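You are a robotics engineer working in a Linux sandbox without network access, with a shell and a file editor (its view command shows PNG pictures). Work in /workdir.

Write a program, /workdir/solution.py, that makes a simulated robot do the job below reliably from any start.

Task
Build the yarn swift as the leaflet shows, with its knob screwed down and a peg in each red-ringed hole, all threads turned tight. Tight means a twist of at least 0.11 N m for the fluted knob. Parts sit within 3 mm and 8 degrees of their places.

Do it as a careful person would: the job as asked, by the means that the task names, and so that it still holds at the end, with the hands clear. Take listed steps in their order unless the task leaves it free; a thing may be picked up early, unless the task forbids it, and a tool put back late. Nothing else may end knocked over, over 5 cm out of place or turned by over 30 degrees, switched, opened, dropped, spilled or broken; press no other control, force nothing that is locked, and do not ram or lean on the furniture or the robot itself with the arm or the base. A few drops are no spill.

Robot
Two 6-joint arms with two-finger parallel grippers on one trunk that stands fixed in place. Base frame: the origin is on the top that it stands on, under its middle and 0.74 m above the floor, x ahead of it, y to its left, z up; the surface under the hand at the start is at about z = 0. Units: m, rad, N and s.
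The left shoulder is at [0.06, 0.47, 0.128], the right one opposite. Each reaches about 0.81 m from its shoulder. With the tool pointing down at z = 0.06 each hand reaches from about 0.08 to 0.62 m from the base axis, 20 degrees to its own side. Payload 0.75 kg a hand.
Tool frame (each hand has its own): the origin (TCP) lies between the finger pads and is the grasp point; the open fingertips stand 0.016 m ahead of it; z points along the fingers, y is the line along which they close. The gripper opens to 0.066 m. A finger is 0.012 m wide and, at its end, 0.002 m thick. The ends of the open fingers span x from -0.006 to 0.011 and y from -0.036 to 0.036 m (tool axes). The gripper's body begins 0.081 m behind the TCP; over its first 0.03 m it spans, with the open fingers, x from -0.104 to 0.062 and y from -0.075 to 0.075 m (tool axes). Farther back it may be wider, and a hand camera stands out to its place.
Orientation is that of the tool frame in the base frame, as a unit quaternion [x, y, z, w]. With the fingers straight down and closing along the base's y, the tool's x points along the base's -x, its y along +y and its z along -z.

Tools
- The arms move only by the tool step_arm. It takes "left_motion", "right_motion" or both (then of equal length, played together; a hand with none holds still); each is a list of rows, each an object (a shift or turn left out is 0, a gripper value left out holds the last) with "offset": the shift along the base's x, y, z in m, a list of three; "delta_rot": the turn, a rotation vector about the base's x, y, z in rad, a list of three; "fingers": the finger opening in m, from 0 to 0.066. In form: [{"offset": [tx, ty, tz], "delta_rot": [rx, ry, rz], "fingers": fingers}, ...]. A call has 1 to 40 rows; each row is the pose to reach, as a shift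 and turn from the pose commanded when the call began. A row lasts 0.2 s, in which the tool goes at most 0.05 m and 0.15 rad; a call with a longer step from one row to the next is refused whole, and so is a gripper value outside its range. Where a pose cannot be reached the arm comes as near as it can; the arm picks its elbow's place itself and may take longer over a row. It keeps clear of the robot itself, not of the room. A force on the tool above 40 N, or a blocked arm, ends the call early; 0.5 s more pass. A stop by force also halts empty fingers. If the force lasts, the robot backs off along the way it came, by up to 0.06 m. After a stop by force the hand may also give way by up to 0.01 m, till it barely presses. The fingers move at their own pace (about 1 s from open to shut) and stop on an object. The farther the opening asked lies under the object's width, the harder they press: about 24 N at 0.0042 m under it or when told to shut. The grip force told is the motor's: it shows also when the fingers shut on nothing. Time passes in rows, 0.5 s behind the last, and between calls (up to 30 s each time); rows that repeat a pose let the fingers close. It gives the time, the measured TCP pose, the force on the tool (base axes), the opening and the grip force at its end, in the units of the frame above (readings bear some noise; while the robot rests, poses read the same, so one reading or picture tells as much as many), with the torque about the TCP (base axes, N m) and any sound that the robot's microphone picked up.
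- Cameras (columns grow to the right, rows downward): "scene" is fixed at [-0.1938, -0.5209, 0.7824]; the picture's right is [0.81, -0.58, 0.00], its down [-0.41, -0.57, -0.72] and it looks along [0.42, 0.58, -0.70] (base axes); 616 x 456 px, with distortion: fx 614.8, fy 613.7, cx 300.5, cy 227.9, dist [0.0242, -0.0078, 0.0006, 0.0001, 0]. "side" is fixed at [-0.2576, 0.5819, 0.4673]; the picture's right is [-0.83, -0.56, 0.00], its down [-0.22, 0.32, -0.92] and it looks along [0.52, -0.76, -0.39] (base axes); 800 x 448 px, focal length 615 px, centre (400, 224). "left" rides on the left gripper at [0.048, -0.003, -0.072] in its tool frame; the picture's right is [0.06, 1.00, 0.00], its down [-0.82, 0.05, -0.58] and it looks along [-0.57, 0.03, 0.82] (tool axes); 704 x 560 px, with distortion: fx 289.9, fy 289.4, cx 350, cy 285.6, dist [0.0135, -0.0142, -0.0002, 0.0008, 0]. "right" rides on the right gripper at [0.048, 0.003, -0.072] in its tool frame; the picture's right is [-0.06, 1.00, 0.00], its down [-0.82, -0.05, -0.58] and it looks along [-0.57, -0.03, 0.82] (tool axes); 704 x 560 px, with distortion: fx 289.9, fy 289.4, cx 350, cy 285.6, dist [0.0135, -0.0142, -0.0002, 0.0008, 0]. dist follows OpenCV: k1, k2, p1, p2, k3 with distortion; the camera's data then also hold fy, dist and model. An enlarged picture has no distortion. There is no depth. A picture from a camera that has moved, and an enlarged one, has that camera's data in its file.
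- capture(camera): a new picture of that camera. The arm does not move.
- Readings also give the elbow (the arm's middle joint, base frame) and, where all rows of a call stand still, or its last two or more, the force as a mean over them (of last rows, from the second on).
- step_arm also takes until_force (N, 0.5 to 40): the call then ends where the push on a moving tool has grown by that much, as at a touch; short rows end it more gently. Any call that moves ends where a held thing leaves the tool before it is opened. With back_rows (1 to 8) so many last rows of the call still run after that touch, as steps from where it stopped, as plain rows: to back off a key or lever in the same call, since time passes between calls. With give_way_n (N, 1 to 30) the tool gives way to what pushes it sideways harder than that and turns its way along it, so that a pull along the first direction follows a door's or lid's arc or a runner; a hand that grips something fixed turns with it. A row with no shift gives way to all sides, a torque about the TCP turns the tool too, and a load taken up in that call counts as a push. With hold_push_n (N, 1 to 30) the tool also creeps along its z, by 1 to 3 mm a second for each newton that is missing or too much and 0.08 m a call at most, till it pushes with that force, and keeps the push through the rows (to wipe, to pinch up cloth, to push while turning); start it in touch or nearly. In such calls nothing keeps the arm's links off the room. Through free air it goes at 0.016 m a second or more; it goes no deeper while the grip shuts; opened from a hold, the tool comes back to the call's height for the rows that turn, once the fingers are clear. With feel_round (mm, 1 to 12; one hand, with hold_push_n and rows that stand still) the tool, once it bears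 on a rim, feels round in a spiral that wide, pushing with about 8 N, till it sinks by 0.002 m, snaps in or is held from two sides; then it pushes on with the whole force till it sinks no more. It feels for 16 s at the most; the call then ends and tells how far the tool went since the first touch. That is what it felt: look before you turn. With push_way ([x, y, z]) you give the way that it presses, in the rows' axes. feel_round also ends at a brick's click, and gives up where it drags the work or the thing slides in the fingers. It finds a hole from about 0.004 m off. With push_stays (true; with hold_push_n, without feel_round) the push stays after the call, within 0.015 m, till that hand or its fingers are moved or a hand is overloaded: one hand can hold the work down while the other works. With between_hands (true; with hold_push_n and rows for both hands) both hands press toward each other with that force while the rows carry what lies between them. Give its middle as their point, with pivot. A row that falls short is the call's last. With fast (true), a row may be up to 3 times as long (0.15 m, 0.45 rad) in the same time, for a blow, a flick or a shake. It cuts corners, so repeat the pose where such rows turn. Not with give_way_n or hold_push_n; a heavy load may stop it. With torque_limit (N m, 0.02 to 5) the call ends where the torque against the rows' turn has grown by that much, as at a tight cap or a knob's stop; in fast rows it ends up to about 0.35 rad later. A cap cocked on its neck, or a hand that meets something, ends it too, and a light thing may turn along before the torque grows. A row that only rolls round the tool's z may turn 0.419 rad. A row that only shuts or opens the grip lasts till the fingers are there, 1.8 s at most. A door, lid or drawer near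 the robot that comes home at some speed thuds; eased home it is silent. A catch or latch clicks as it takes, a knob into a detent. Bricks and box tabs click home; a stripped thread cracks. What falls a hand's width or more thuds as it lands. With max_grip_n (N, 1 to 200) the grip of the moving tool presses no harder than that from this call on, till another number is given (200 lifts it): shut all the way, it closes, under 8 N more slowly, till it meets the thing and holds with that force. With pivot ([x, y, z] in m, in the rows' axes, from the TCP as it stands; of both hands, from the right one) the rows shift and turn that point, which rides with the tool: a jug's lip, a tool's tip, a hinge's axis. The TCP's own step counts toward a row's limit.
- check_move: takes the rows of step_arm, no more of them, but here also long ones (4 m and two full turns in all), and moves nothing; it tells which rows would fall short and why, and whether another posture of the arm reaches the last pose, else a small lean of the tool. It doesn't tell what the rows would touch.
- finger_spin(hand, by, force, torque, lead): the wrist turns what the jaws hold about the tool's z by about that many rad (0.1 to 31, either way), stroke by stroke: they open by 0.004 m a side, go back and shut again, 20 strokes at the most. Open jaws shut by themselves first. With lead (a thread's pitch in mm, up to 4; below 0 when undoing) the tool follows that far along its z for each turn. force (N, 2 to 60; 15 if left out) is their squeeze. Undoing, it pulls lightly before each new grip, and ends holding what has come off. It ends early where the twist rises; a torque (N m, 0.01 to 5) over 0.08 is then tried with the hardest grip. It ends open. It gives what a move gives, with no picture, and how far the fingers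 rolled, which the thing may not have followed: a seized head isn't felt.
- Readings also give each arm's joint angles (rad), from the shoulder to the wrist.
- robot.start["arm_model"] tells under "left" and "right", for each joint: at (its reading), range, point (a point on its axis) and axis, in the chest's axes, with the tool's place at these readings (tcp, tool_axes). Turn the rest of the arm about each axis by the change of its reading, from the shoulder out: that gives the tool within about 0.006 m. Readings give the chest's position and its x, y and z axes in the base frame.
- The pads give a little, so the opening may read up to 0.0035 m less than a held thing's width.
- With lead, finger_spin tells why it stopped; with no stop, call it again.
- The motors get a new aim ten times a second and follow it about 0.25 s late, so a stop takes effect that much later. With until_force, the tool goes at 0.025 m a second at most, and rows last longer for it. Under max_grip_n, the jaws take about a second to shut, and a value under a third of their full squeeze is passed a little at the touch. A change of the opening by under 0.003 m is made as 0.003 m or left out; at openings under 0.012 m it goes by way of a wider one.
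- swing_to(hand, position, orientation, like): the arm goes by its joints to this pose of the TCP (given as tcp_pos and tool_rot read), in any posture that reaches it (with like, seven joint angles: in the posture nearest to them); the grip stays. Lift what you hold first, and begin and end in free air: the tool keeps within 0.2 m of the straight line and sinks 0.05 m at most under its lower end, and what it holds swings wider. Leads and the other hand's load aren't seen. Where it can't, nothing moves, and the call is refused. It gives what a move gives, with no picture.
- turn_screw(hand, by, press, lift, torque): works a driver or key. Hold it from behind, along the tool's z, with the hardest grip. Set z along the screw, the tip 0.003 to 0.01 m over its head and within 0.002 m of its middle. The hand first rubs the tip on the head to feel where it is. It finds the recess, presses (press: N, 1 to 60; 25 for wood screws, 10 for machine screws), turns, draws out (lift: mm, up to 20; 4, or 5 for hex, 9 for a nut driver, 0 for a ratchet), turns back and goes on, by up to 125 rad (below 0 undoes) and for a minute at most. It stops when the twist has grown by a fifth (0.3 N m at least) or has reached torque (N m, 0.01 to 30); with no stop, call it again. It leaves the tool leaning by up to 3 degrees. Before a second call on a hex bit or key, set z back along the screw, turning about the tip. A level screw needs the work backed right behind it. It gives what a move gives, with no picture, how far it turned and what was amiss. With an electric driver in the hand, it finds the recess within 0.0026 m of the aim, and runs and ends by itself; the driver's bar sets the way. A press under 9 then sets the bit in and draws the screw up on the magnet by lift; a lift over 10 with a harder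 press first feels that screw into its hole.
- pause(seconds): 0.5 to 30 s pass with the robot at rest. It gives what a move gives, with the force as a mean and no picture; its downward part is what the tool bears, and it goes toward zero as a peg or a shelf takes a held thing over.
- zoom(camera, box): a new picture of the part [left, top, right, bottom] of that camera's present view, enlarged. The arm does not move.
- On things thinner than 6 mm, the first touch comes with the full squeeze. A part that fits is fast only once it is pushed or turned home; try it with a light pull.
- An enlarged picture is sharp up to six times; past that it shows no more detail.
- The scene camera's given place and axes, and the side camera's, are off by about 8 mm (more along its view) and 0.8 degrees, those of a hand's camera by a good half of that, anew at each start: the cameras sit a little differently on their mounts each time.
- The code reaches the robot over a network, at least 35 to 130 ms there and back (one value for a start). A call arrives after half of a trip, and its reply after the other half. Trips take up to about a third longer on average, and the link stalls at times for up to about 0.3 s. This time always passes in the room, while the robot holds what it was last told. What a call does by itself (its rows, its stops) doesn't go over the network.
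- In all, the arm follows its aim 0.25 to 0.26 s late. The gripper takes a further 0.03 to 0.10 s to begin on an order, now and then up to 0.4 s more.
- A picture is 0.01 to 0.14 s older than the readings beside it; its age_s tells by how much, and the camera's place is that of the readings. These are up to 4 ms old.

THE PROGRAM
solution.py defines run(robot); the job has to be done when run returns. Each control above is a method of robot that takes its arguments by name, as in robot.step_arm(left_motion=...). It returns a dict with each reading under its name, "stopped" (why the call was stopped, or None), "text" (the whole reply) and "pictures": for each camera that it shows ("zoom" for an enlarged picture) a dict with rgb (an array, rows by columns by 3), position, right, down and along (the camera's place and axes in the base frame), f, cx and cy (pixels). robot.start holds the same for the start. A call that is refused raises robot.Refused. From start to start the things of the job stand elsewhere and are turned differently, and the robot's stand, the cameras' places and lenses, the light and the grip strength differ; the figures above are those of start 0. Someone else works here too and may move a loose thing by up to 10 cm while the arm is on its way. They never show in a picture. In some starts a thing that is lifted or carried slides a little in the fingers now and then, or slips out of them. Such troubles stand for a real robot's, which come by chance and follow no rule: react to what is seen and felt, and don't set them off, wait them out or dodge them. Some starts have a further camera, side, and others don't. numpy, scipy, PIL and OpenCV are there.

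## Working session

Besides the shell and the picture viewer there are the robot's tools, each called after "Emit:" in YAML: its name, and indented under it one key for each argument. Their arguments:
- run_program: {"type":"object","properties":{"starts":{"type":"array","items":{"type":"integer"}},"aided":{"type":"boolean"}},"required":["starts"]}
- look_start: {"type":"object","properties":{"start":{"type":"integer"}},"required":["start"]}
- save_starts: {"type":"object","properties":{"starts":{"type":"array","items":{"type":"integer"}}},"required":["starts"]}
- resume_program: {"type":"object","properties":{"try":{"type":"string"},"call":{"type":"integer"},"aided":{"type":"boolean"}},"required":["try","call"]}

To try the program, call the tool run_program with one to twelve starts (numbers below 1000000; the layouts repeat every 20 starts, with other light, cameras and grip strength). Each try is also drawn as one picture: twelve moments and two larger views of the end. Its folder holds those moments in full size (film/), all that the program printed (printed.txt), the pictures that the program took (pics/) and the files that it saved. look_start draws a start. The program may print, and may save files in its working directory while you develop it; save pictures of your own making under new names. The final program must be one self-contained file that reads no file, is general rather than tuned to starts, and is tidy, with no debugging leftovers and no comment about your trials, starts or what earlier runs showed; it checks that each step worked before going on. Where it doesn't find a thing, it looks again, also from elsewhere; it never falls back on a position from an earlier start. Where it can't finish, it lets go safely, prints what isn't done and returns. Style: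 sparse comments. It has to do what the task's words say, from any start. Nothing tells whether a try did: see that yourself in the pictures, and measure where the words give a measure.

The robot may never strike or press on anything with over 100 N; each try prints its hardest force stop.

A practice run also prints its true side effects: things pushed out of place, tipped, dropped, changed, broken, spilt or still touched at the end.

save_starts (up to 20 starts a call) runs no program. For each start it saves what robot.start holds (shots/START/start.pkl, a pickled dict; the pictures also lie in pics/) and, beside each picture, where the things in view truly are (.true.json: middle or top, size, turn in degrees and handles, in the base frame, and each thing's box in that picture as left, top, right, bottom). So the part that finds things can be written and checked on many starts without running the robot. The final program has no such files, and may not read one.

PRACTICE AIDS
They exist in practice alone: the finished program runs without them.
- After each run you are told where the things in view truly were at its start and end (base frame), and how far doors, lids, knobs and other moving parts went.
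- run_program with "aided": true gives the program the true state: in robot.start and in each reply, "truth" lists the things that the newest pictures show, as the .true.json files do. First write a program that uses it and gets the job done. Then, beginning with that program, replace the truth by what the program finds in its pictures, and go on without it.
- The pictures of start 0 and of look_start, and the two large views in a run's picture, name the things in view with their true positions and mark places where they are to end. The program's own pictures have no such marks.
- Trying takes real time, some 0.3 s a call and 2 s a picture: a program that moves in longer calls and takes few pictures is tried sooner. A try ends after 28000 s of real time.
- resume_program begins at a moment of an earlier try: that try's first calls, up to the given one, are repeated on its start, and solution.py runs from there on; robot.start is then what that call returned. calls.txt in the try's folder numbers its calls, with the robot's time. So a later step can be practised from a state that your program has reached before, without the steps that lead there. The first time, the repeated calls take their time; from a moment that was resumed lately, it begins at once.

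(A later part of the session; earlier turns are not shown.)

View /tmp/m.png

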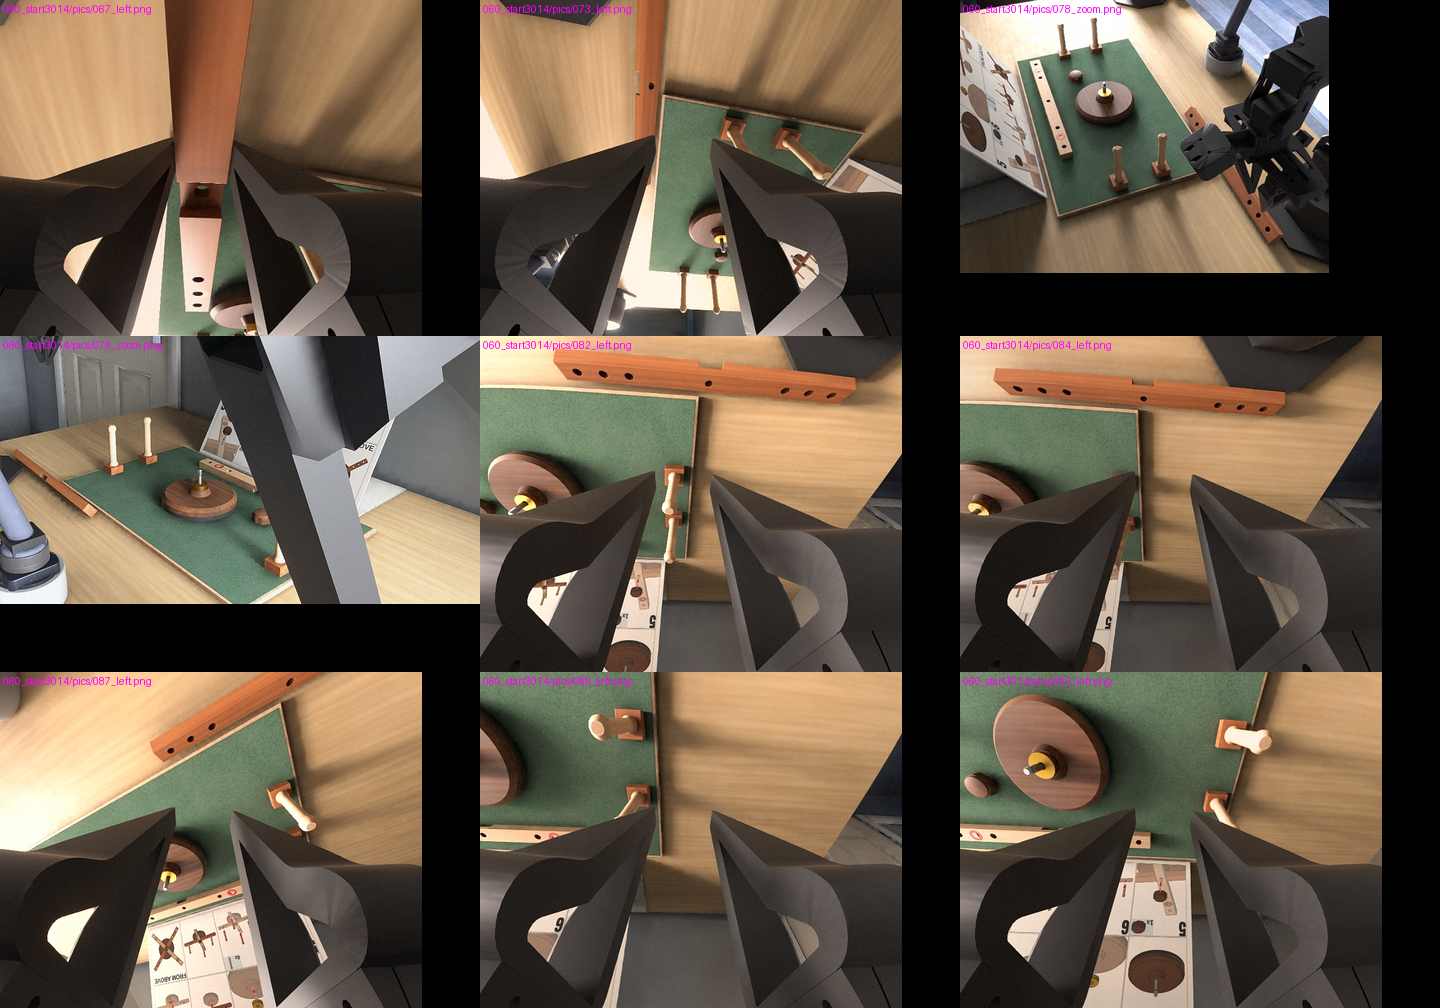

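```bash
cd /workdir && wc -l src/*.py solution.py && cmp solution.py dev/single_059.py && cat src/c_parts.py src/i_find.py
```

```text
   156 src/a_geom.py
   195 src/b_shape.py
    81 src/c_parts.py
   165 src/d_fit.py
   205 src/e_hand.py
   207 src/f_bench.py
   252 src/g_plan.py
   212 src/h_work.py
   331 src/i_find.py
   337 src/j_job.py
  2131 solution.py
  4272 total
from b_shape import *

# ---------------------------------------------------------------- the kit (origins at the middle of the underside)

FELT_Z = 9 * MM
HUB_TOP, SPINDLE_TOP = 34 * MM, 70 * MM
WASHER_HEIGHT, BAR_HEIGHT, KNOB_HEIGHT, STUB, PEG_HEIGHT = 8 * MM, 16 * MM, 21 * MM, 14 * MM, 104 * MM
RING_AT, OTHER_HOLES = 125 * MM, (95 * MM, 155 * MM)
BAR_SEAT = HUB_TOP + WASHER_HEIGHT
KNOB_SEAT = BAR_SEAT + BAR_HEIGHT
BOARD_REACH = np.array([165, 260]) * MM
HOLDERS = np.array([(x, y, 11) for y in (230, -230) for x in (-55, 35)]) * MM


def base_shape():
    shape = Shape().lathe([(70, 0), (70, 18), (64, 24), (22, 24), (17, 34)])
    shape.lathe([(4, 34), (4, 69), (3, 70)], 2)
    for r, z, density in ((70, 10, 0.5), (70, 18, 1), (64, 24, 1), (22, 24, 1), (17, 34, 1), (3, 70, 2)):
        shape.circle((0, 0, z), r, density)
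    return shape


def washer_shape():
    shape = Shape().lathe([(15, 0), (15, 8)])
    return shape.circle((0, 0, 8), 15).circle((0, 0, 0), 15, 0.5).circle((0, 0, 8), 4.5, 2)


def bar_shape(notch_up):
    notch, top = 13.6, 15.8
    plain, cut = (0.2, top) if notch_up else (top, 0.2)
    shape = Shape().box((-175, -13, 0.2), (-notch, 13, top), False).box((notch, -13, 0.2), (175, 13, top), False)
    shape.box((-20, -13, min(plain, 8)), (20, 13, max(plain, 8)), False)
    side = [(-175, plain), (175, plain), (175, cut), (notch, cut), (notch, 8), (-notch, 8), (-notch, cut), (-175, cut)]
    for (x0, z0), (x1, z1) in zip(side, side[1:] + side[:1]):
        for y in (-13, 13):
            shape.line((x0, y, z0), (x1, y, z1), 0.5 if abs(x1 - x0) > 50 else 1.5)
        shape.line((x0, -13, z0), (x0, 13, z0), 1.5)
    shape.circle((0, 0, 8 if notch_up else top), 4.6, 2)
    for end in (-1, 1):
        for x, z, r in ((95, top, 4.9), (155, top, 4.9), (125, 16.3, 10.4), (125, 16.3, 5.75)):
            shape.circle((end * x, 0, z), r, 1.5)
    return shape


def knob_shape():
    shape = Shape().lathe([(12, 0), (17, 4), (17, 14)], 0.5).lathe([(16.5, 14), (16.5, 16.6), (14.9, 19.2)], 0.5)
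    return shape.circle((0, 0, 19.2), 14.9, 1.2).circle((0, 0, 16.6), 16.5).circle((0, 0, 4), 17, 0.8)


def peg_shape():
    shape = Shape().lathe([(4.3, 0), (4.3, 14)])
    shape.lathe([(9.5, 14), (9.5, 17.3), (7, 21.5), (7, 89), (9, 94), (9, 99), (5, 104)])
    for z, r, density in ((104, 5, 1), (99, 9, 0.5), (94, 9, 0.5), (17.3, 9.5, 0.7), (14, 9.5, 0.7)):
        shape.circle((0, 0, z), r, density)
    return shape


def board_shape():
    shape = Shape().box((-165, -260, 0), (165, 260, 8), False)
    shape.outline([(x, y, 8.7) for x, y in Shape.corners((-161, -256), (161, 256))], 0.5)
    for x, y, _ in HOLDERS / MM:
        shape.box((x - 14.9, y - 14.9, 9), (x + 14.9, y + 14.9, 24.9))
    return shape


def fingers_shape(opening):
    """In the tool's frame."""
    shape = Shape()
    for side in (-1, 1):
        at = lambda x, y, z: (x + 3, side * (y + opening / 2 / MM - 0.15), z)
        shape.line(at(5.1, 0, 16), at(-5.1, 0, 16), 3)
        shape.line(at(5.1, 1.1, 16), at(13.2, 19.4, -24)).line(at(-5.1, 0, 16), at(-19.4, 4.1, -24))
        shape.hull([at(*p) for p in ((5.1, 0, 16), (-5.1, 0, 16), (5.1, 1.1, 16), (-5.1, 1.1, 16), (13.2, 19.4, -24),
                                     (13.2, 4.1, -24), (-19.4, 4.1, -24), (-19.4, 19.4, -24))])
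        shape.hull([at(x, y, z) for x, z in ((9, -24), (-20, -24), (20, -40), (-28, -42), (24, -56), (-24, -75))
                    for y in (4, 30)])
    return shape


BASE, WASHER, KNOB, PEG, BOARD = base_shape(), washer_shape(), knob_shape(), peg_shape(), board_shape()
BROWN, PALE = bar_shape(True), bar_shape(False)
from h_work import *

# ---------------------------------------------------------------- finding the parts

# How a thing may rest: the height of its outline from above, the yaws worth trying, and its pose.
Attitude = namedtuple('Attitude', 'face yaws T', defaults=((0,), np.eye(4)))
ATTITUDES = {BOARD: [Attitude(8.7 * MM, range(-30, 31))], BASE: [Attitude(23 * MM)],
             WASHER: [Attitude(8 * MM)], KNOB: [Attitude(18 * MM)],
             **dict.fromkeys((BROWN, PALE), [Attitude(BAR_HEIGHT, np.arange(0, 180, 1.5))]),
             PEG: [Attitude(9 * MM, range(0, 360, 6), ON_ITS_SIDE), Attitude(98 * MM)]}
END_FOR_END = pose(EZ * PEG_HEIGHT, DOWN)
SHAFT = np.outer(np.arange(30, 90, 6), EZ * MM)
Guess = namedtuple('Guess', 'T mate weight loose', defaults=(None, 1.0, None))


class Overhead:
    """A picture redrawn from straight above, true to scale for what lies at one height."""
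    CELL, RIM = 2 * MM, 160

    def __init__(self, picture, height):
        x, y = np.meshgrid(np.arange(-0.02, 0.62, self.CELL), np.arange(-0.56, 0.56, self.CELL))
        self.places = np.dstack([x, y, np.full_like(x, height)])
        uv = picture.project(self.places)
        self.rgb, self.seen = picture.sample(uv), picture.inside(uv)

    def matches(self, thing, attitude):
        """Level poses, the likeliest first, at which the thing's outline and colour show."""
        spacing = {BOARD: 16, BASE: 9}.get(thing.shape, 5) * MM
        points, tangents, _ = thing.shape.edges(apply(inv(attitude.T), EZ), spacing)
        points, tangents = apply(attitude.T, points), tangents @ attitude.T[:3, :3].T
        keep = (np.abs(points[:, 2] - attitude.face) < 5.5 * MM) & (np.abs(tangents[:, 2]) < 0.5)
        points, tangents, inner = points[keep], tangents[keep], face_points(thing, attitude)
        maps = np.concatenate([soften(edge_channels(self.rgb), 3), [thing.tinted(self.rgb) - 0.5]]) * self.seen
        maps = np.pad(maps.astype(np.float32), ((0, 0), (self.RIM, self.RIM), (self.RIM, self.RIM)))
        rows, columns = self.seen.shape
        best, best_yaw = np.full((rows, columns), -1.0, np.float32), np.zeros((rows, columns))
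        for yaw in np.array(attitude.yaws) * DEG:
            R, score = rot(EZ * yaw), np.zeros((rows, columns), np.float32)
            ways = direction_of(*np.cross(EZ, tangents @ R.T)[:, :2].T)
            by_colour, by_edges = (inner, [8] * len(inner), 0.3 * len(points) / len(inner)), (points, ways, 1)
            for places, channels, weight in (by_colour, by_edges):
                for channel, (i, j, _) in zip(channels, np.round(places @ R.T / self.CELL).astype(int) + self.RIM):
                    score += maps[channel, j:j + rows, i:i + columns]
                score *= weight
            best_yaw[score > best] = yaw
            best = np.maximum(best, score)
        peaks = np.argwhere((best == ndimage.maximum_filter(best, 9)) & (best > 0.15 * len(points)))
        return [flat_pose(self.places[j, i], best_yaw[j, i]) for j, i in sorted(peaks, key=lambda at: -best[tuple(at)])]


def face_points(thing, attitude):
    """Some points spread over the side of the thing that shows from above."""
    points = lattice((-240, -240, 0), (240, 240, 0), 6)
    points[:, 2] = thing.shape.top(attitude.T, points)
    points = points[np.abs(points[:, 2] - attitude.face) < 9 * MM - 2 * MM * (thing.shape is not PEG)]
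    return points[np.random.default_rng(0).permutation(len(points))[:40]]


class Finder(Worker):
    def __init__(self, robot):
        super().__init__(robot)
        self.wary, self.surveyed = True, False

    def find_board(self, picture, camera_loose):
        bench = self.bench
        for match in Overhead(picture, FELT_Z).matches(bench.board, *ATTITUDES[BOARD])[:3]:
            picture.pose = picture.given
            board = Item(BOARD, shifted(match, -EZ * FELT_Z), spread((15, 15, 0), (0, 0, 2)))
            pegs = [Item(PEG, board.T @ pose(p), parent=board) for p in HOLDERS]
            fit = Fit([picture], [board, *pegs], camera_loose)
            if fit.search(board, [board, *pegs]).search().refine() and board.found:
                for thing, item in zip([bench.board] + bench.pegs, fit.items):
                    thing.T, thing.lost = item.T, False
                return

    def resting(self, thing, T, under_cross=False):
        """How the thing comes to lie if it is let down from T."""
        bench, points = self.bench, HULLS[thing.shape] @ T[:3, :3].T
        under = [(other.shape, other.T) for other in bench.things[1:6]
                 if other.known and not other.hand and not (under_cross and other.on)]
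        ground = np.max([shape.top(at, points + T[:3, 3]) for shape, at in [(SLAB, bench.board.T)] + under], axis=0)
        plane = np.c_[np.ones(len(points)), points[:, :2], -points[:, :2]]
        z, *slope = linprog(plane.mean(0) + 1e-3, -plane, points[:, 2] - ground, bounds=[(-1, 1)] + [(0, 0.4)] * 4).x
        return pose([*T[:2, 3], z], rot_between(unit([*np.subtract(slope[:2], slope[2:]), 1]), EZ) @ T[:3, :3])

    def seats(self, thing):
        """Where a part may sit in the swift as built so far, or in a holder: (pose, what it is built onto)."""
        bench = self.bench
        if thing.shape is PEG:
            seats = [(bench.board.T @ pose(p), None) for p in HOLDERS]
            for bar, along, end in product(bench.mounted, (RING_AT, *OTHER_HOLES), (-1, 1)):
                seats += [(bench.hole(bar, along * end), bar if along == RING_AT else None)] * bar.known
            return seats
        if not bench.base.known:
            return []
        if thing is bench.washer:
            return [(bench.on_spindle(HUB_TOP), bench.base)]
        if thing is bench.brown and bench.washer.on:
            return [(bench.on_spindle(BAR_SEAT, k * 18 * DEG), bench.base) for k in range(20)]
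        if thing is bench.pale and bench.brown.on and bench.brown.known:
            return [(bench.on_spindle(BAR_SEAT, yaw_of(bench.brown.T) + math.pi / 2), bench.brown)]
        if thing is bench.knob and bench.pale.on:
            return [(bench.on_spindle(KNOB_SEAT + 6 * MM), bench.base)]
        return []

    def strays(self, thing, attitude, picture):
        """Poses, loose on the board or the table, that the picture suggests."""
        eye, poses = picture.pose[:3, 3], []
        for match in Overhead(picture, FELT_Z + attitude.face).matches(thing, attitude)[:40]:
            for under_cross in (False, True)[:1 + bool(self.bench.mounted)]:
                seen, ground = match[:3, 3], FELT_Z
                for _ in range(2):
                    at = shifted(match, (eye - seen) * (ground - FELT_Z) / (eye[2] - seen[2]))
                    T = self.resting(thing, at @ attitude.T, under_cross)
                    ground = (T @ inv(attitude.T))[2, 3]
                free = clearance(apply(T, EZ * thing.height / 2)[None], self.bench.obstacles(thing))
                is_new = all(norm(gap(T, P)) > MM for P in poses)
                if is_new and ground < 0.07 and free > min(thing.height, thing.width) / 4:
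                    poses.append(T)
        return poses[:16 if attitude.T is ON_ITS_SIDE else 8]

    def guesses(self, thing, picture):
        """A lost part may sit in a seat, stick in the one that it was last seen at, or lie about."""
        bench, last = self.bench, thing.T
        taken = [other.T[:3, 3] for other in bench.pegs if other.known and thing.shape is PEG]
        guesses = [Guess(T, mate) for T, mate in self.seats(thing) if all(norm(T[:3, 3] - p) > 0.01 for p in taken)]
        if thing.on and thing.is_bar:
            return guesses
        lean = 12 if thing.shape is PEG else 4
        for T, mate, *_ in guesses[:] if last is not None else []:
            if norm(gap(T, last)[:2]) < 30 * MM and abs(wrap(yaw_of(T) - yaw_of(last))) * thing.is_bar < 10 * DEG:
                guesses.append(Guess(T, mate, 0.9, spread((1.5, 1.5, 11), (lean, lean, 6 * thing.is_bar))))
        usual = ATTITUDES[thing.shape][0]
        if thing is bench.base and bench.washer.on:
            return [Guess(T, None, 1.25) for T in [last] + self.strays(thing, usual, picture)]
        for attitude in ATTITUDES[thing.shape][:1 if last is None else 2]:
            for T in self.strays(thing, attitude, picture):
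                doubtful = thing.shape is PEG or thing.is_bar or T[2, 3] > FELT_Z + 6 * MM
                weight = 1.0 if not doubtful else 0.8 if self.wary else 0.95
                guesses.append(Guess(T, None, weight))
                if attitude.T is ON_ITS_SIDE:
                    guesses.append(Guess(T @ END_FOR_END, None, weight))
        return guesses

    def judge(self, thing, guess, picture, hand):
        """Fits the thing, and what sits on it, from this guess on: (merit, pose, mate)."""
        was, thing.on, thing.lost = thing.on, guess.mate, False
        with self.bench.supposing(thing, guess.T):
            items = self.bench.items(hand)
            item = items[thing]
            item.loose = thing.play(wide=True) if guess.loose is None else guess.loose
        thing.on, thing.lost = was, True
        own = [other for other in items.values() if item in other.lineage]
        for other in items.values():
            other.unseen = other not in own
        fit = Fit([picture], [*items.values()] + ([hand.fingers()] if hand else []))
        fit.search(item, own).refine()
        if item.shown < 26 or not (guess.mate or self.resembles(thing, item, fit)):
            return 0.0, None, None
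        merit = sum(other.support * other.shown for other in own) / (sum(other.shown for other in own) + 8)
        seated = guess.loose is None or abs(item.T[2, 3] - guess.T[2, 3]) < thing.slack and tilt_of(item.T) < 6 * DEG
        weight = guess.weight * (1 if guess.mate or self.marked(thing, item, fit) else 0.7)
        return merit * weight, item.T, guess.mate if seated else None

    @staticmethod
    def colours(item, points, fit):
        """The colours at those of the item's points that show."""
        picture, points = fit.pictures[0], apply(item.T, points)
        keep = picture.inside(picture.project(points))
        for other in fit.items:
            if other is not item:
                keep &= ~other.shape.hides(apply(inv(other.T), points), apply(inv(other.T), fit.camera[:3, 3]))
        return picture.sample(picture.project(points)[None])[0][keep]

    def notched(self, bar, fit):
        """Whether a bar shows a notch from above; None if its middle is out of sight."""
        picture, strengths = fit.pictures[0], []
        for x in (-13.6, 13.6):
            edge = lattice((x, -10, 15.8), (x, 10, 15.8), 3.5)
            if len(self.colours(bar, edge, fit)) < len(edge):
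                return None
            uv = picture.project(apply(bar.T, edge))
            du, dv = unit(uv[-1] - uv[0])
            offset, strength, _ = picture.find_edges(uv, np.tile([-dv, du], (len(uv), 1)), 1)
            strengths.append(np.median(strength * (np.abs(offset) < 2)))
        return max(strengths) > 0.55

    def face(self, thing, item, fit):
        points = SHAFT if thing.shape is PEG else face_points(thing, ATTITUDES[thing.shape][0])
        return self.colours(item, points, fit)

    def resembles(self, thing, item, fit):
        """Judged by colour; but glare pales the brown bar, so the notch tells the bars apart wherever it shows."""
        brown, pale, rgb = self.bench.brown, self.bench.pale, self.face(thing, item, fit)
        notched = self.notched(item, fit) if thing.is_bar else None
        if notched is None:
            return thing.tinted(rgb).sum() > len(rgb) / 2
        return notched == (thing is brown) and (brown.tinted(rgb) | pale.tinted(rgb)).sum() > len(rgb) / 2

    def marked(self, thing, item, fit):
        """What tells a part from a mere strip of wood: a bar's red rings and its middle, a lying peg's ends."""
        if thing.is_bar:
            redness = lambda rgb: rgb @ [1, -2, 1] / (rgb.sum(1) + 1)
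            red = max(np.median(redness(self.face(thing, item, fit))), 0) + 0.06
            ring = np.array([heading(k * 30 * DEG) * 8 * MM + EZ * BAR_HEIGHT for k in range(12)])
            rings = [self.colours(item, ring + end * RING_AT, fit) for end in (-EX, EX)]
            return any(np.sum(redness(rgb) > red) > 4 for rgb in rings) and self.notched(item, fit) is not None
        if thing.shape is PEG and tilt_of(item.T) > 50 * DEG:
            shaft = self.face(thing, item, fit)
            beyond = [self.colours(item, np.outer(z, EZ * MM), fit) for z in ((-12, -18), (119, 125))]
            return all(norm(rgb.mean(0) - shaft.mean(0)) > 0.2 * norm(shaft.mean(0)) for rgb in beyond if len(rgb))
        return True

    def seek(self, picture, hand=None):
        """Looks for the lost things in a picture whose camera has been fitted; returns those found."""
        bench, found = self.bench, set()
        for thing in bench.things[1:]:
            if thing.lost:
                verdicts = [self.judge(thing, guess, picture, hand) for guess in self.guesses(thing, picture)]
                merit, T, mate = max(verdicts, key=lambda verdict: verdict[0], default=(0.0, None, None))
                self.note('seek', thing, merit, T, hand)
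                if merit > 0.5:
                    bench.put(thing, T)
                    thing.lost, thing.on = False, mate
                    found.add(thing)
        return found

    def glance(self):
        """Takes hints from the fixed cameras."""
        bench, loose = self.bench, spread(10, 0.9)
        for camera, data in self.robot.start['pictures'].items():
            if camera in ('left', 'right') or not any(thing.lost for thing in bench.things):
                continue
            if bench.board.lost:
                self.find_board(Picture(self.robot.capture(camera=camera)['pictures'][camera]), loose)
            if bench.board.known:
                whole = Picture(data)
                uv = whole.project(apply(bench.board.T, lattice((-240, -400, 0), (200, 400, 60), 800)))
                box = np.clip([uv.min(0), uv.max(0)], 0, [whole.width, whole.height]).astype(int)
                picture = Picture(self.robot.zoom(camera=camera, box=box.ravel().tolist())['pictures']['zoom'])
                Fit([picture], list(bench.items().values()), loose).search().refine()
                self.seek(picture)

    def view(self, spot, hands):
        """Brings a hand's camera over this spot, and returns that hand; None if neither gets there."""
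        turns = [(rot(EZ * yaw * DEG) @ rot(-EY * tilt * DEG) @ DOWN, (tilt / 20) ** 2 + (yaw / 90) ** 2)
                 for yaw in range(-90, 91, 30) for tilt in (0, 15, 30)]
        poses = [(pose([*spot[:2], 0] - R[:, 2] * 0.21, R), cost) for R, cost in turns]
        ways = [(*self.planner.best(hand, poses, OPEN, self.bench.obstacles(), 0.0), hand) for hand in hands]
        cost, k, hand = min(ways, key=lambda way: way[0] + 5 * bool(way[2].held))
        if cost == math.inf:
            return None
        self.travel(hand, poses[k][0])
        return hand

    def survey(self, hand):
        """Looks with this hand from where it is; returns the things that it makes sure of."""
        bench = self.bench
        items = bench.look(hand)
        if not bench.anchored:
            return set()
        sure = set()
        for thing, item in items.items():
            if thing.hand or thing is bench.board:
                continue
            unlike = not item.found or thing.is_bar and not self.resembles(thing, item, bench.fit)
            built = thing.on or thing is bench.base and bench.washer.on
            if item.missing or unlike and item.shown > 35 and not built:
                bench.lose(thing)
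            elif not unlike or item.found and built:
                sure.add(thing)
        return sure | self.seek(bench.picture, hand)

    def look_over(self):
        sure = set()
        for hand, (x, y) in product(self.bench.hands, ((0.02, 0.19), (-0.03, 0.06))):
            if self.view(apply(self.bench.board.T, [x, y * hand.side, 0]), [hand]):
                sure |= self.survey(hand)
        return sure

    def first_survey(self):
        """Finds the board, and lets each hand learn its true pose over it."""
        bench = self.bench
        self.glance()
        for hand in bench.hands:
            hand.glide(self.parked(hand))
        self.glance()
        for hand in bench.hands:
            if bench.board.lost:
                hand.glide(pose([0.24, 0.15 * hand.side, 0.27], DOWN))
                self.find_board(Picture(self.robot.capture(camera=hand.name)['pictures'][hand.name]), spread(6, 3))
                hand.glide(self.parked(hand))
        if bench.board.lost:
            raise Trouble('the board is nowhere to be seen')
        sure = self.look_over()
        for _ in range(3):
            bench.recentre()
        self.surveyed = True
        return sure

    def locate(self):
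        """Looks, from more and more places, till a hand's camera has shown each thing that was lost."""
        bench, self.wary = self.bench, True
        wanted = {thing for thing in bench.things[1:] if thing.lost}
        if not self.surveyed:
            wanted -= self.first_survey()
        elif wanted:
            for hand in bench.hands:
                if not self.is_parked(hand):
                    wanted -= self.survey(hand)
            if wanted:
                for hand in bench.hands:
                    self.park(hand)
                self.glance()
        raster = list(apply(bench.board.T, lattice((-150, -300, 0), (110, 300, 0), 150)))
        visited = []
        while True:
            wanted |= {thing for thing in bench.things if thing.lost}
            if not wanted:
                return
            hints = [thing.T[:3, 3] for thing in bench.things if thing in wanted and thing.T is not None]
            spots = hints + sorted(raster, key=lambda spot: norm(spot - (hints or [bench.board.T[:3, 3]])[0]))
            spots = [spot for spot in spots if all(norm((spot - old)[:2]) > 0.04 for old in visited)]
            if spots:
                visited.append(spots[0])
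                hand = self.view(spots[0], bench.hands)
                wanted -= self.survey(hand) if hand else set()
            elif self.wary:
                self.wary, visited = False, []
            else:
                raise Trouble('not found: ' + ', '.join(thing.name for thing in wanted))
```

```bash
cd /workdir && cat src/j_job.py
```

```text
from i_find import *

# ---------------------------------------------------------------- the job

PITCH, STROKE, KNOB_SLACK = 1.25 * MM, 2.6, 24 * MM
YAWS = np.arange(12) * 15 * DEG


class Builder(Finder):
    def __init__(self, robot):
        super().__init__(robot)
        self.drawn, self.tight, self.idle_twists = False, False, []

    def turn_cross(self, angle, hand, poses):
        bench = self.bench
        self.note('turn', angle)
        bar = min(bench.mounted, key=lambda bar: abs(apply(inv(bar.T) @ poses[0], TIP)[1]))
        self.straddle(hand, bar, inv(bar.T) @ poses[0], 44 * MM)
        hand.set_fingers(bar.width + 4 * MM)
        start = hand.aimed
        hand.follow([bench.spin(angle * s) @ start for s in np.r_[np.linspace(0, 1, len(poses)), [1] * 4]])
        bench.put(bench.brown, bench.spin(angle) @ bench.brown.T)
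        hand.set_fingers(44 * MM)
        self.withdraw(hand)
        self.confirm(hand, bench.brown)

    def turn_till(self, rate, enough):
        """Turns the cross as little as it takes for rate() to fall under enough, or else to its lowest."""
        bench, best = self.bench, (rate(), None)
        for angle in [side * k * 15 * DEG for k in range(1, 7) for side in (1, -1)] * bool(bench.mounted):
            if best[0] < enough:
                break
            with bench.supposing(bench.brown, bench.spin(angle) @ bench.brown.T):
                rating = rate() + 0.2 * enough
            if rating < best[0]:
                _, hand, poses = self.planner.turning(bench.mounted, angle)
                best = (rating, (angle, hand, poses)) if hand else best
        if best[1]:
            self.turn_cross(*best[1])

    def make_room(self):
        """Draws the base aside by its spindle, by no more than 4 cm, if the cross would not fit where it stands."""
        bench, base, planner = self.bench, self.bench.base, self.planner
        cross = lambda yaw: [bench.on_spindle(BAR_SEAT, yaw + k * math.pi / 2) for k in (0, 1)]
        room = lambda: max(planner.room(*cross(yaw)) for yaw in YAWS[:6])
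        if self.drawn or room() > 10 * MM:
            return
        ways = []
        for shift in lattice((-40, -40, 0), (40, 40, 0), 10):
            with bench.supposing(base, shifted(base.T, shift)):
                rim = apply(base.T, HULLS[BASE] + EZ * 6 * MM)
                on_felt = np.all(np.abs(apply(inv(bench.board.T), rim)[:, :2]) < BOARD_REACH + 10 * MM)
                if norm(shift) < 41 * MM and on_felt and clearance(rim, bench.obstacles(base)) > 6 * MM:
                    ways.append((min(room(), 30 * MM) - norm(shift) / 4, shift))
        gain, shift = max(ways, key=lambda way: way[0], default=(-math.inf, None))
        plan = planner.transfer(base, [(lambda: shifted(base.T, shift), 0)], 40 * MM) if gain > room() else NO_PLAN
        if plan.hand:
            hand = plan.hand
            self.note('draw', (shift / MM).round())
            self.straddle(hand, base, inv(base.T) @ plan.start @ plan.grip, plan.opening)
            hand.set_fingers(0.0)
            self.drawn, start = True, hand.pose
            gone = lambda: gap(hand.pose, start)[:3] * [1, 1, 0]
            while norm(shift - gone()) > 8 * MM and norm(gap(hand.aimed, hand.pose)[:3]) < 45 * MM:
                hand.go(shifted(hand.aimed, 0.6 * (shift - gone())), 4 * MM)
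            bench.put(base, shifted(base.T, gone()))
            hand.go(hand.pose)
            hand.set_fingers(plan.opening)
            self.withdraw(hand)
            self.confirm(hand, base)

    def fetch(self, thing, goals, mouth, upright=False):
        """Brings the part to a little over its mate, if need be by way of a handier spot."""
        planner, height = self.planner, mouth + 12 * MM
        if not thing.hand:
            if self.bench.mounted and thing.T[2, 3] < 40 * MM:
                self.turn_till(lambda: 30 * MM / max(planner.headroom(thing, self.bench.mounted), MM), 2.0)
            transfer = lambda: planner.transfer(thing, goals, height + 5 * MM, upright)
            if transfer().cost > 12:
                self.turn_till(lambda: transfer().cost, 12)
            if transfer().cost > 18:
                cost, plan, spot = planner.relay(thing, goals, height + 5 * MM, upright)
                if cost < transfer().cost:
                    self.take(thing, plan)
                    self.put_down(plan.hand, [spot])
            if transfer().cost == math.inf:
                raise Trouble(f'the {thing.name} is out of reach')
            self.take(thing, transfer())
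        if planner.landing(thing.hand, thing, inv(thing.hand.grip), goals, height + 5 * MM)[0] == math.inf:
            self.put_down(thing.hand)
            raise Trouble(f'the {thing.name} has to be taken differently')
        return thing.hand, self.carry(thing.hand, goals, height)

    def height_of(self, hand, thing, goal, doubt=7):
        """Looks how high over its place a part has come to rest, which is unsure by doubt (mm)."""
        thing.T = shifted(goal(), EZ * np.clip(thing.T[2, 3] - goal()[2, 3], 0, 0.03) / 2)
        if not self.bench.look(hand, thing, spread((0.3, 0.3, doubt), (2, 2, 2 * thing.is_bar)))[thing].found:
            thing.on, thing.lost = None, True
            raise Trouble(f'the {thing.name} is not where it was left')
        self.note('rests', thing.T[:3, 3] - goal()[:3, 3])
        return thing.T[2, 3] - goal()[2, 3]

    def leave(self, hand, goal, mate):
        """Lets the part slide home between loose fingers, shaking it if it hangs, and checks that it has."""
        thing = hand.held
        self.let_go(hand, 4 * MM)
        thing.on = mate
        for reach in (4, 4, 6, 6):
            height = self.height_of(hand, thing, goal)
            if height < 2.5 * MM:
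                break
            T = hand.aimed
            hand.follow([shifted(T, T[:3, 1] * reach * MM * s) for s in (0.5, 1, 1, 0, -1, -1, -0.5, 0, 0)])
        if thing.shape is PEG and height > thing.slack:
            self.grasp(hand, thing, thing.T)
            raise Trouble('the peg hangs in its hole')
        hand.set_fingers(thing.width + (22 if thing.shape is PEG else 12) * MM)
        self.withdraw(hand)
        if self.height_of(hand, thing, goal, 0.8 if height < 2.5 * MM else 7) > thing.slack:
            thing.on = None
            raise Trouble(f'the {thing.name} has not gone home')

    def fit_washer(self):
        base, mouth = self.bench.base, SPINDLE_TOP - HUB_TOP
        if not self.bench.washer.hand:
            self.make_room()
        hand, goal = self.fetch(self.bench.washer, [(lambda: self.bench.on_spindle(HUB_TOP), 0)], mouth)
        self.confirm(hand, base)
        self.insert(hand, goal, mouth, base, MM)
        self.leave(hand, goal, base)

    def fit_brown(self):
        """The brown bar is laid so that the pale one and the knob can still be taken and put on."""
        bench, planner, mouth = self.bench, self.planner, SPINDLE_TOP - BAR_SEAT
        goals = []
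        for yaw in YAWS:
            crossed = lambda: bench.on_spindle(BAR_SEAT, yaw + math.pi / 2)
            with bench.supposing(bench.brown, bench.on_spindle(BAR_SEAT, yaw)):
                covered = [planner.headroom(part, [bench.brown]) < 16 * MM for part in (bench.pale, bench.knob)]
                cost = 12 if covered[0] else min(planner.transfer(bench.pale, [(crossed, 0)], 40 * MM).cost, 12)
            cost += 4 * covered[1] + planner.cramping(crossed())
            goals.append((lambda yaw=yaw: bench.on_spindle(BAR_SEAT, yaw), cost))
        hand, goal = self.fetch(bench.brown, goals, mouth)
        self.confirm(hand, bench.base)
        self.insert(hand, goal, mouth, bench.base, mouth - 12 * MM)
        self.leave(hand, goal, bench.base)

    def fit_pale(self):
        bench, mouth = self.bench, SPINDLE_TOP - BAR_SEAT - BAR_HEIGHT / 2
        crossed = lambda: bench.on_spindle(BAR_SEAT, yaw_of(bench.brown.T) + math.pi / 2)
        hand, goal = self.fetch(bench.pale, [(crossed, 0)], mouth)
        self.confirm(hand, bench.base)
        self.confirm(hand, bench.brown)
        self.insert(hand, goal, mouth, bench.base, mouth - 12 * MM)
        self.leave(hand, goal, bench.brown)

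    def fit_knob(self):
        bench, mouth = self.bench, SPINDLE_TOP - KNOB_SEAT
        hand, goal = self.fetch(bench.knob, [(lambda: bench.on_spindle(KNOB_SEAT), 0)], mouth, upright=True)
        self.confirm(hand, bench.base)
        self.note('grip', (hand.grip[:2, 3] / MM).round(1), round(tilt_of(hand.grip @ pose(R=DOWN)) / DEG))
        if self.askew(hand):
            self.put_down(hand)
            raise Trouble('the knob sits askew in the fingers')
        self.enter(hand, goal, mouth, bench.base)
        if not self.askew(hand):
            self.catch_thread(hand, goal, mouth)
        self.let_go(hand, KNOB_SLACK)
        bench.knob.on = bench.base
        self.screw_down(hand)

    @staticmethod
    def askew(hand):
        return norm(hand.grip[:2, 3]) > 3.5 * MM or tilt_of(hand.grip @ pose(R=DOWN)) > 5 * DEG

    def catch_thread(self, hand, goal, mouth):
        """Gives the knob its first turn. In doubt it is turned well back, so that it lifts off without the swift."""
        try:
            self.stroke(hand, False)
            self.confirm(hand, self.bench.base)
            if self.miss(hand, goal())[2] > mouth - 1.5 * MM:
                raise Trouble('the knob has not caught the thread')
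        except Trouble:
            hand.roll(-STROKE - hand.rolled, -3 * MM)
            raise

    def stroke(self, hand, near):
        """Turns the gripped knob as far as the wrist goes; tells whether it has met resistance."""
        angle = STROKE - hand.rolled
        try:
            hand.roll(angle, PITCH * angle / (2 * math.pi), 0.07 if near else 0.13, torque_limit=0.1 if near else 0.25)
        except Trouble as stop:
            if 'torque' not in str(stop):
                raise
            return True
        if not near:
            self.idle_twists.append(hand.twist)
        return hand.twist > np.median(self.idle_twists or [0.08]) + 0.05

    def snug(self, hand):
        """Turns on by small steps until the twist, less the wrist's friction, is well over what is asked."""
        idle, firm, twist = np.median(self.idle_twists or [0.08]), 0, 0.1
        while hand.rolled < 2.9:
            hand.roll(0.025 if twist > 0.05 else 0.07)
            twist = hand.twist - idle
            firm += twist > 0.12
            self.note('twist', twist)
            if twist > 0.21 and firm > 1 or twist > 0.3 or firm > 16:
                return True
        return False

    def screw_down(self, hand=None):
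        knob, seat = self.bench.knob, lambda: self.bench.on_spindle(KNOB_SEAT)
        if hand is None:
            plan = self.planner.transfer(knob, [(lambda: knob.T, 0)], 10 * MM, upright=True)
            if plan.hand is None:
                raise Trouble('the knob is out of reach')
            hand = plan.hand
            self.straddle(hand, knob, inv(knob.T) @ plan.start @ plan.grip, knob.width + KNOB_SLACK)
        for _ in range(16):
            hand.go(shifted(hand.aimed, EZ * 5 * MM))
            hand.roll(-STROKE - hand.rolled)
            knob.T = shifted(seat(), EZ * (knob.T[2, 3] - seat()[2, 3] - 0.5 * MM))
            if not self.bench.look(hand, knob, spread((0.3, 0.3, 2), (1, 1, 0)))[knob].found:
                self.confirm(hand, knob)
            height = knob.T[2, 3] - seat()[2, 3]
            self.note('knob', height)
            upright = rot_between(hand.pose[:3, 2], -EZ) @ hand.pose[:3, :3]
            self.settle(hand, pose(seat()[:3, 3] + EZ * (height + 22 * MM), upright), np.zeros(3), 0.6 * MM)
            hand.set_fingers(0.0)
            if not hand.holds(knob):
                raise Trouble('the fingers have missed the knob')
            near = height < 4.4 * MM
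            self.tight = self.stroke(hand, near) and near and self.snug(hand)
            hand.set_fingers(knob.width + KNOB_SLACK)
            if self.tight:
                return self.withdraw(hand)
        raise Trouble('the knob does not tighten')

    def fit_peg(self):
        bench = self.bench
        pegs = [peg for peg in bench.pegs if peg.hand] or [peg for peg in bench.pegs if not peg.on]
        holes = [(bar, end) for bar in bench.mounted for end in (-RING_AT, RING_AT)
                 if not any(peg.on and norm(gap(peg.T, bench.hole(bar, end))[:2]) < 0.02 for peg in bench.pegs)]
        goals = [(lambda hole=hole: bench.hole(*hole), 0) for hole in holes]
        peg = pegs[0]
        if not peg.hand:
            costs = [[self.planner.transfer(peg, [goal], 30 * MM).cost for goal in goals] for peg in pegs]
            costs = np.minimum(costs, 20)
            order = min(permutations(range(len(pegs))), key=lambda order: costs[range(len(pegs)), order].sum())
            hardest = np.argmax([cost if cost < 20 else -1 for cost in costs[range(len(pegs)), order]])
            peg, goals = pegs[hardest], [goals[order[hardest]]]
        hand, goal = self.fetch(peg, goals, STUB)
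        bar = min(holes, key=lambda hole: norm(bench.hole(*hole)[:3, 3] - goal()[:3, 3]))[0]
        self.confirm(hand, bar)
        self.insert(hand, goal, STUB, bar, 0.0)
        self.leave(hand, goal, bar)

    def remaining(self):
        """The steps still to do, in the leaflet's order, each with its words."""
        bench = self.bench
        steps = [(bench.washer.on, self.fit_washer, 'washer on the spindle'),
                 (bench.brown.on, self.fit_brown, 'brown bar on the washer'),
                 (bench.pale.on, self.fit_pale, 'pale bar across the brown one'),
                 (bench.knob.on, self.fit_knob, 'knob on the thread'),
                 (self.tight, self.screw_down, 'knob turned tight')]
        steps += [(peg.on, self.fit_peg, 'a peg in a red-ringed hole') for peg in bench.pegs]
        return [(step, words) for done, step, words in steps if not done]

    def inspect(self):
        """Looks the finished swift over."""
        hand = self.view(self.bench.base.T[:3, 3], self.bench.hands)
        self.note('inspect')
        if hand:
            self.survey(hand)
            self.locate()
        if self.remaining():
            raise Trouble('a part has left its place')

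    def recover(self):
        """After a trouble: notes what has left the fingers, and gets the hands clear."""
        reply = self.robot.pause(seconds=1.0)
        for hand in self.bench.hands:
            hand.read(reply)
            if hand.held and not hand.holds(hand.held):
                hand.held.T, hand.held.lost = hand.pose @ hand.grip, True
                hand.held.hand = hand.held = None
            if hand.pose[2, 3] < 0.18 and not (hand.held and self.planner.headroom(hand.held, self.bench.mounted) < 0):
                if not hand.held:
                    hand.set_fingers(min(max(hand.width + 8 * MM, 30 * MM), OPEN))
                self.withdraw(hand)

    def start_afresh(self):
        """When a trouble comes again: empties the hands and looks everything over."""
        for hand in self.bench.hands:
            if hand.held:
                self.put_down(hand)
        self.look_over()

    def clear_away(self):
        """Puts down what is still held, and draws both hands back."""
        for hand in self.bench.hands:
            try:
                if hand.held:
                    try:
                        self.put_down(hand)
                    except Trouble:
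                        self.set_down_here(hand)
                self.park(hand)
            except (Trouble, self.robot.Refused) as trouble:
                print(f'The {hand.name} hand stays where it is: {trouble}')

    def build(self):
        troubles = []
        while len(troubles) < 30 and all(troubles.count(trouble) < 5 for trouble in troubles):
            try:
                if troubles:
                    self.recover()
                self.locate()
                if troubles[-2:-1] == troubles[-1:] != []:
                    self.start_afresh()
                    self.locate()
                while self.remaining():
                    self.remaining()[0][0]()
                self.inspect()
                break
            except (Trouble, self.robot.Refused) as trouble:
                print(f'Starting over from here: {trouble}')
                troubles.append((len(self.remaining()), str(trouble)))
        if self.surveyed:
            self.clear_away()
        for _, words in self.remaining():
            print(f'Not done: {words}')


def run(robot):
    Builder(robot).build()
```

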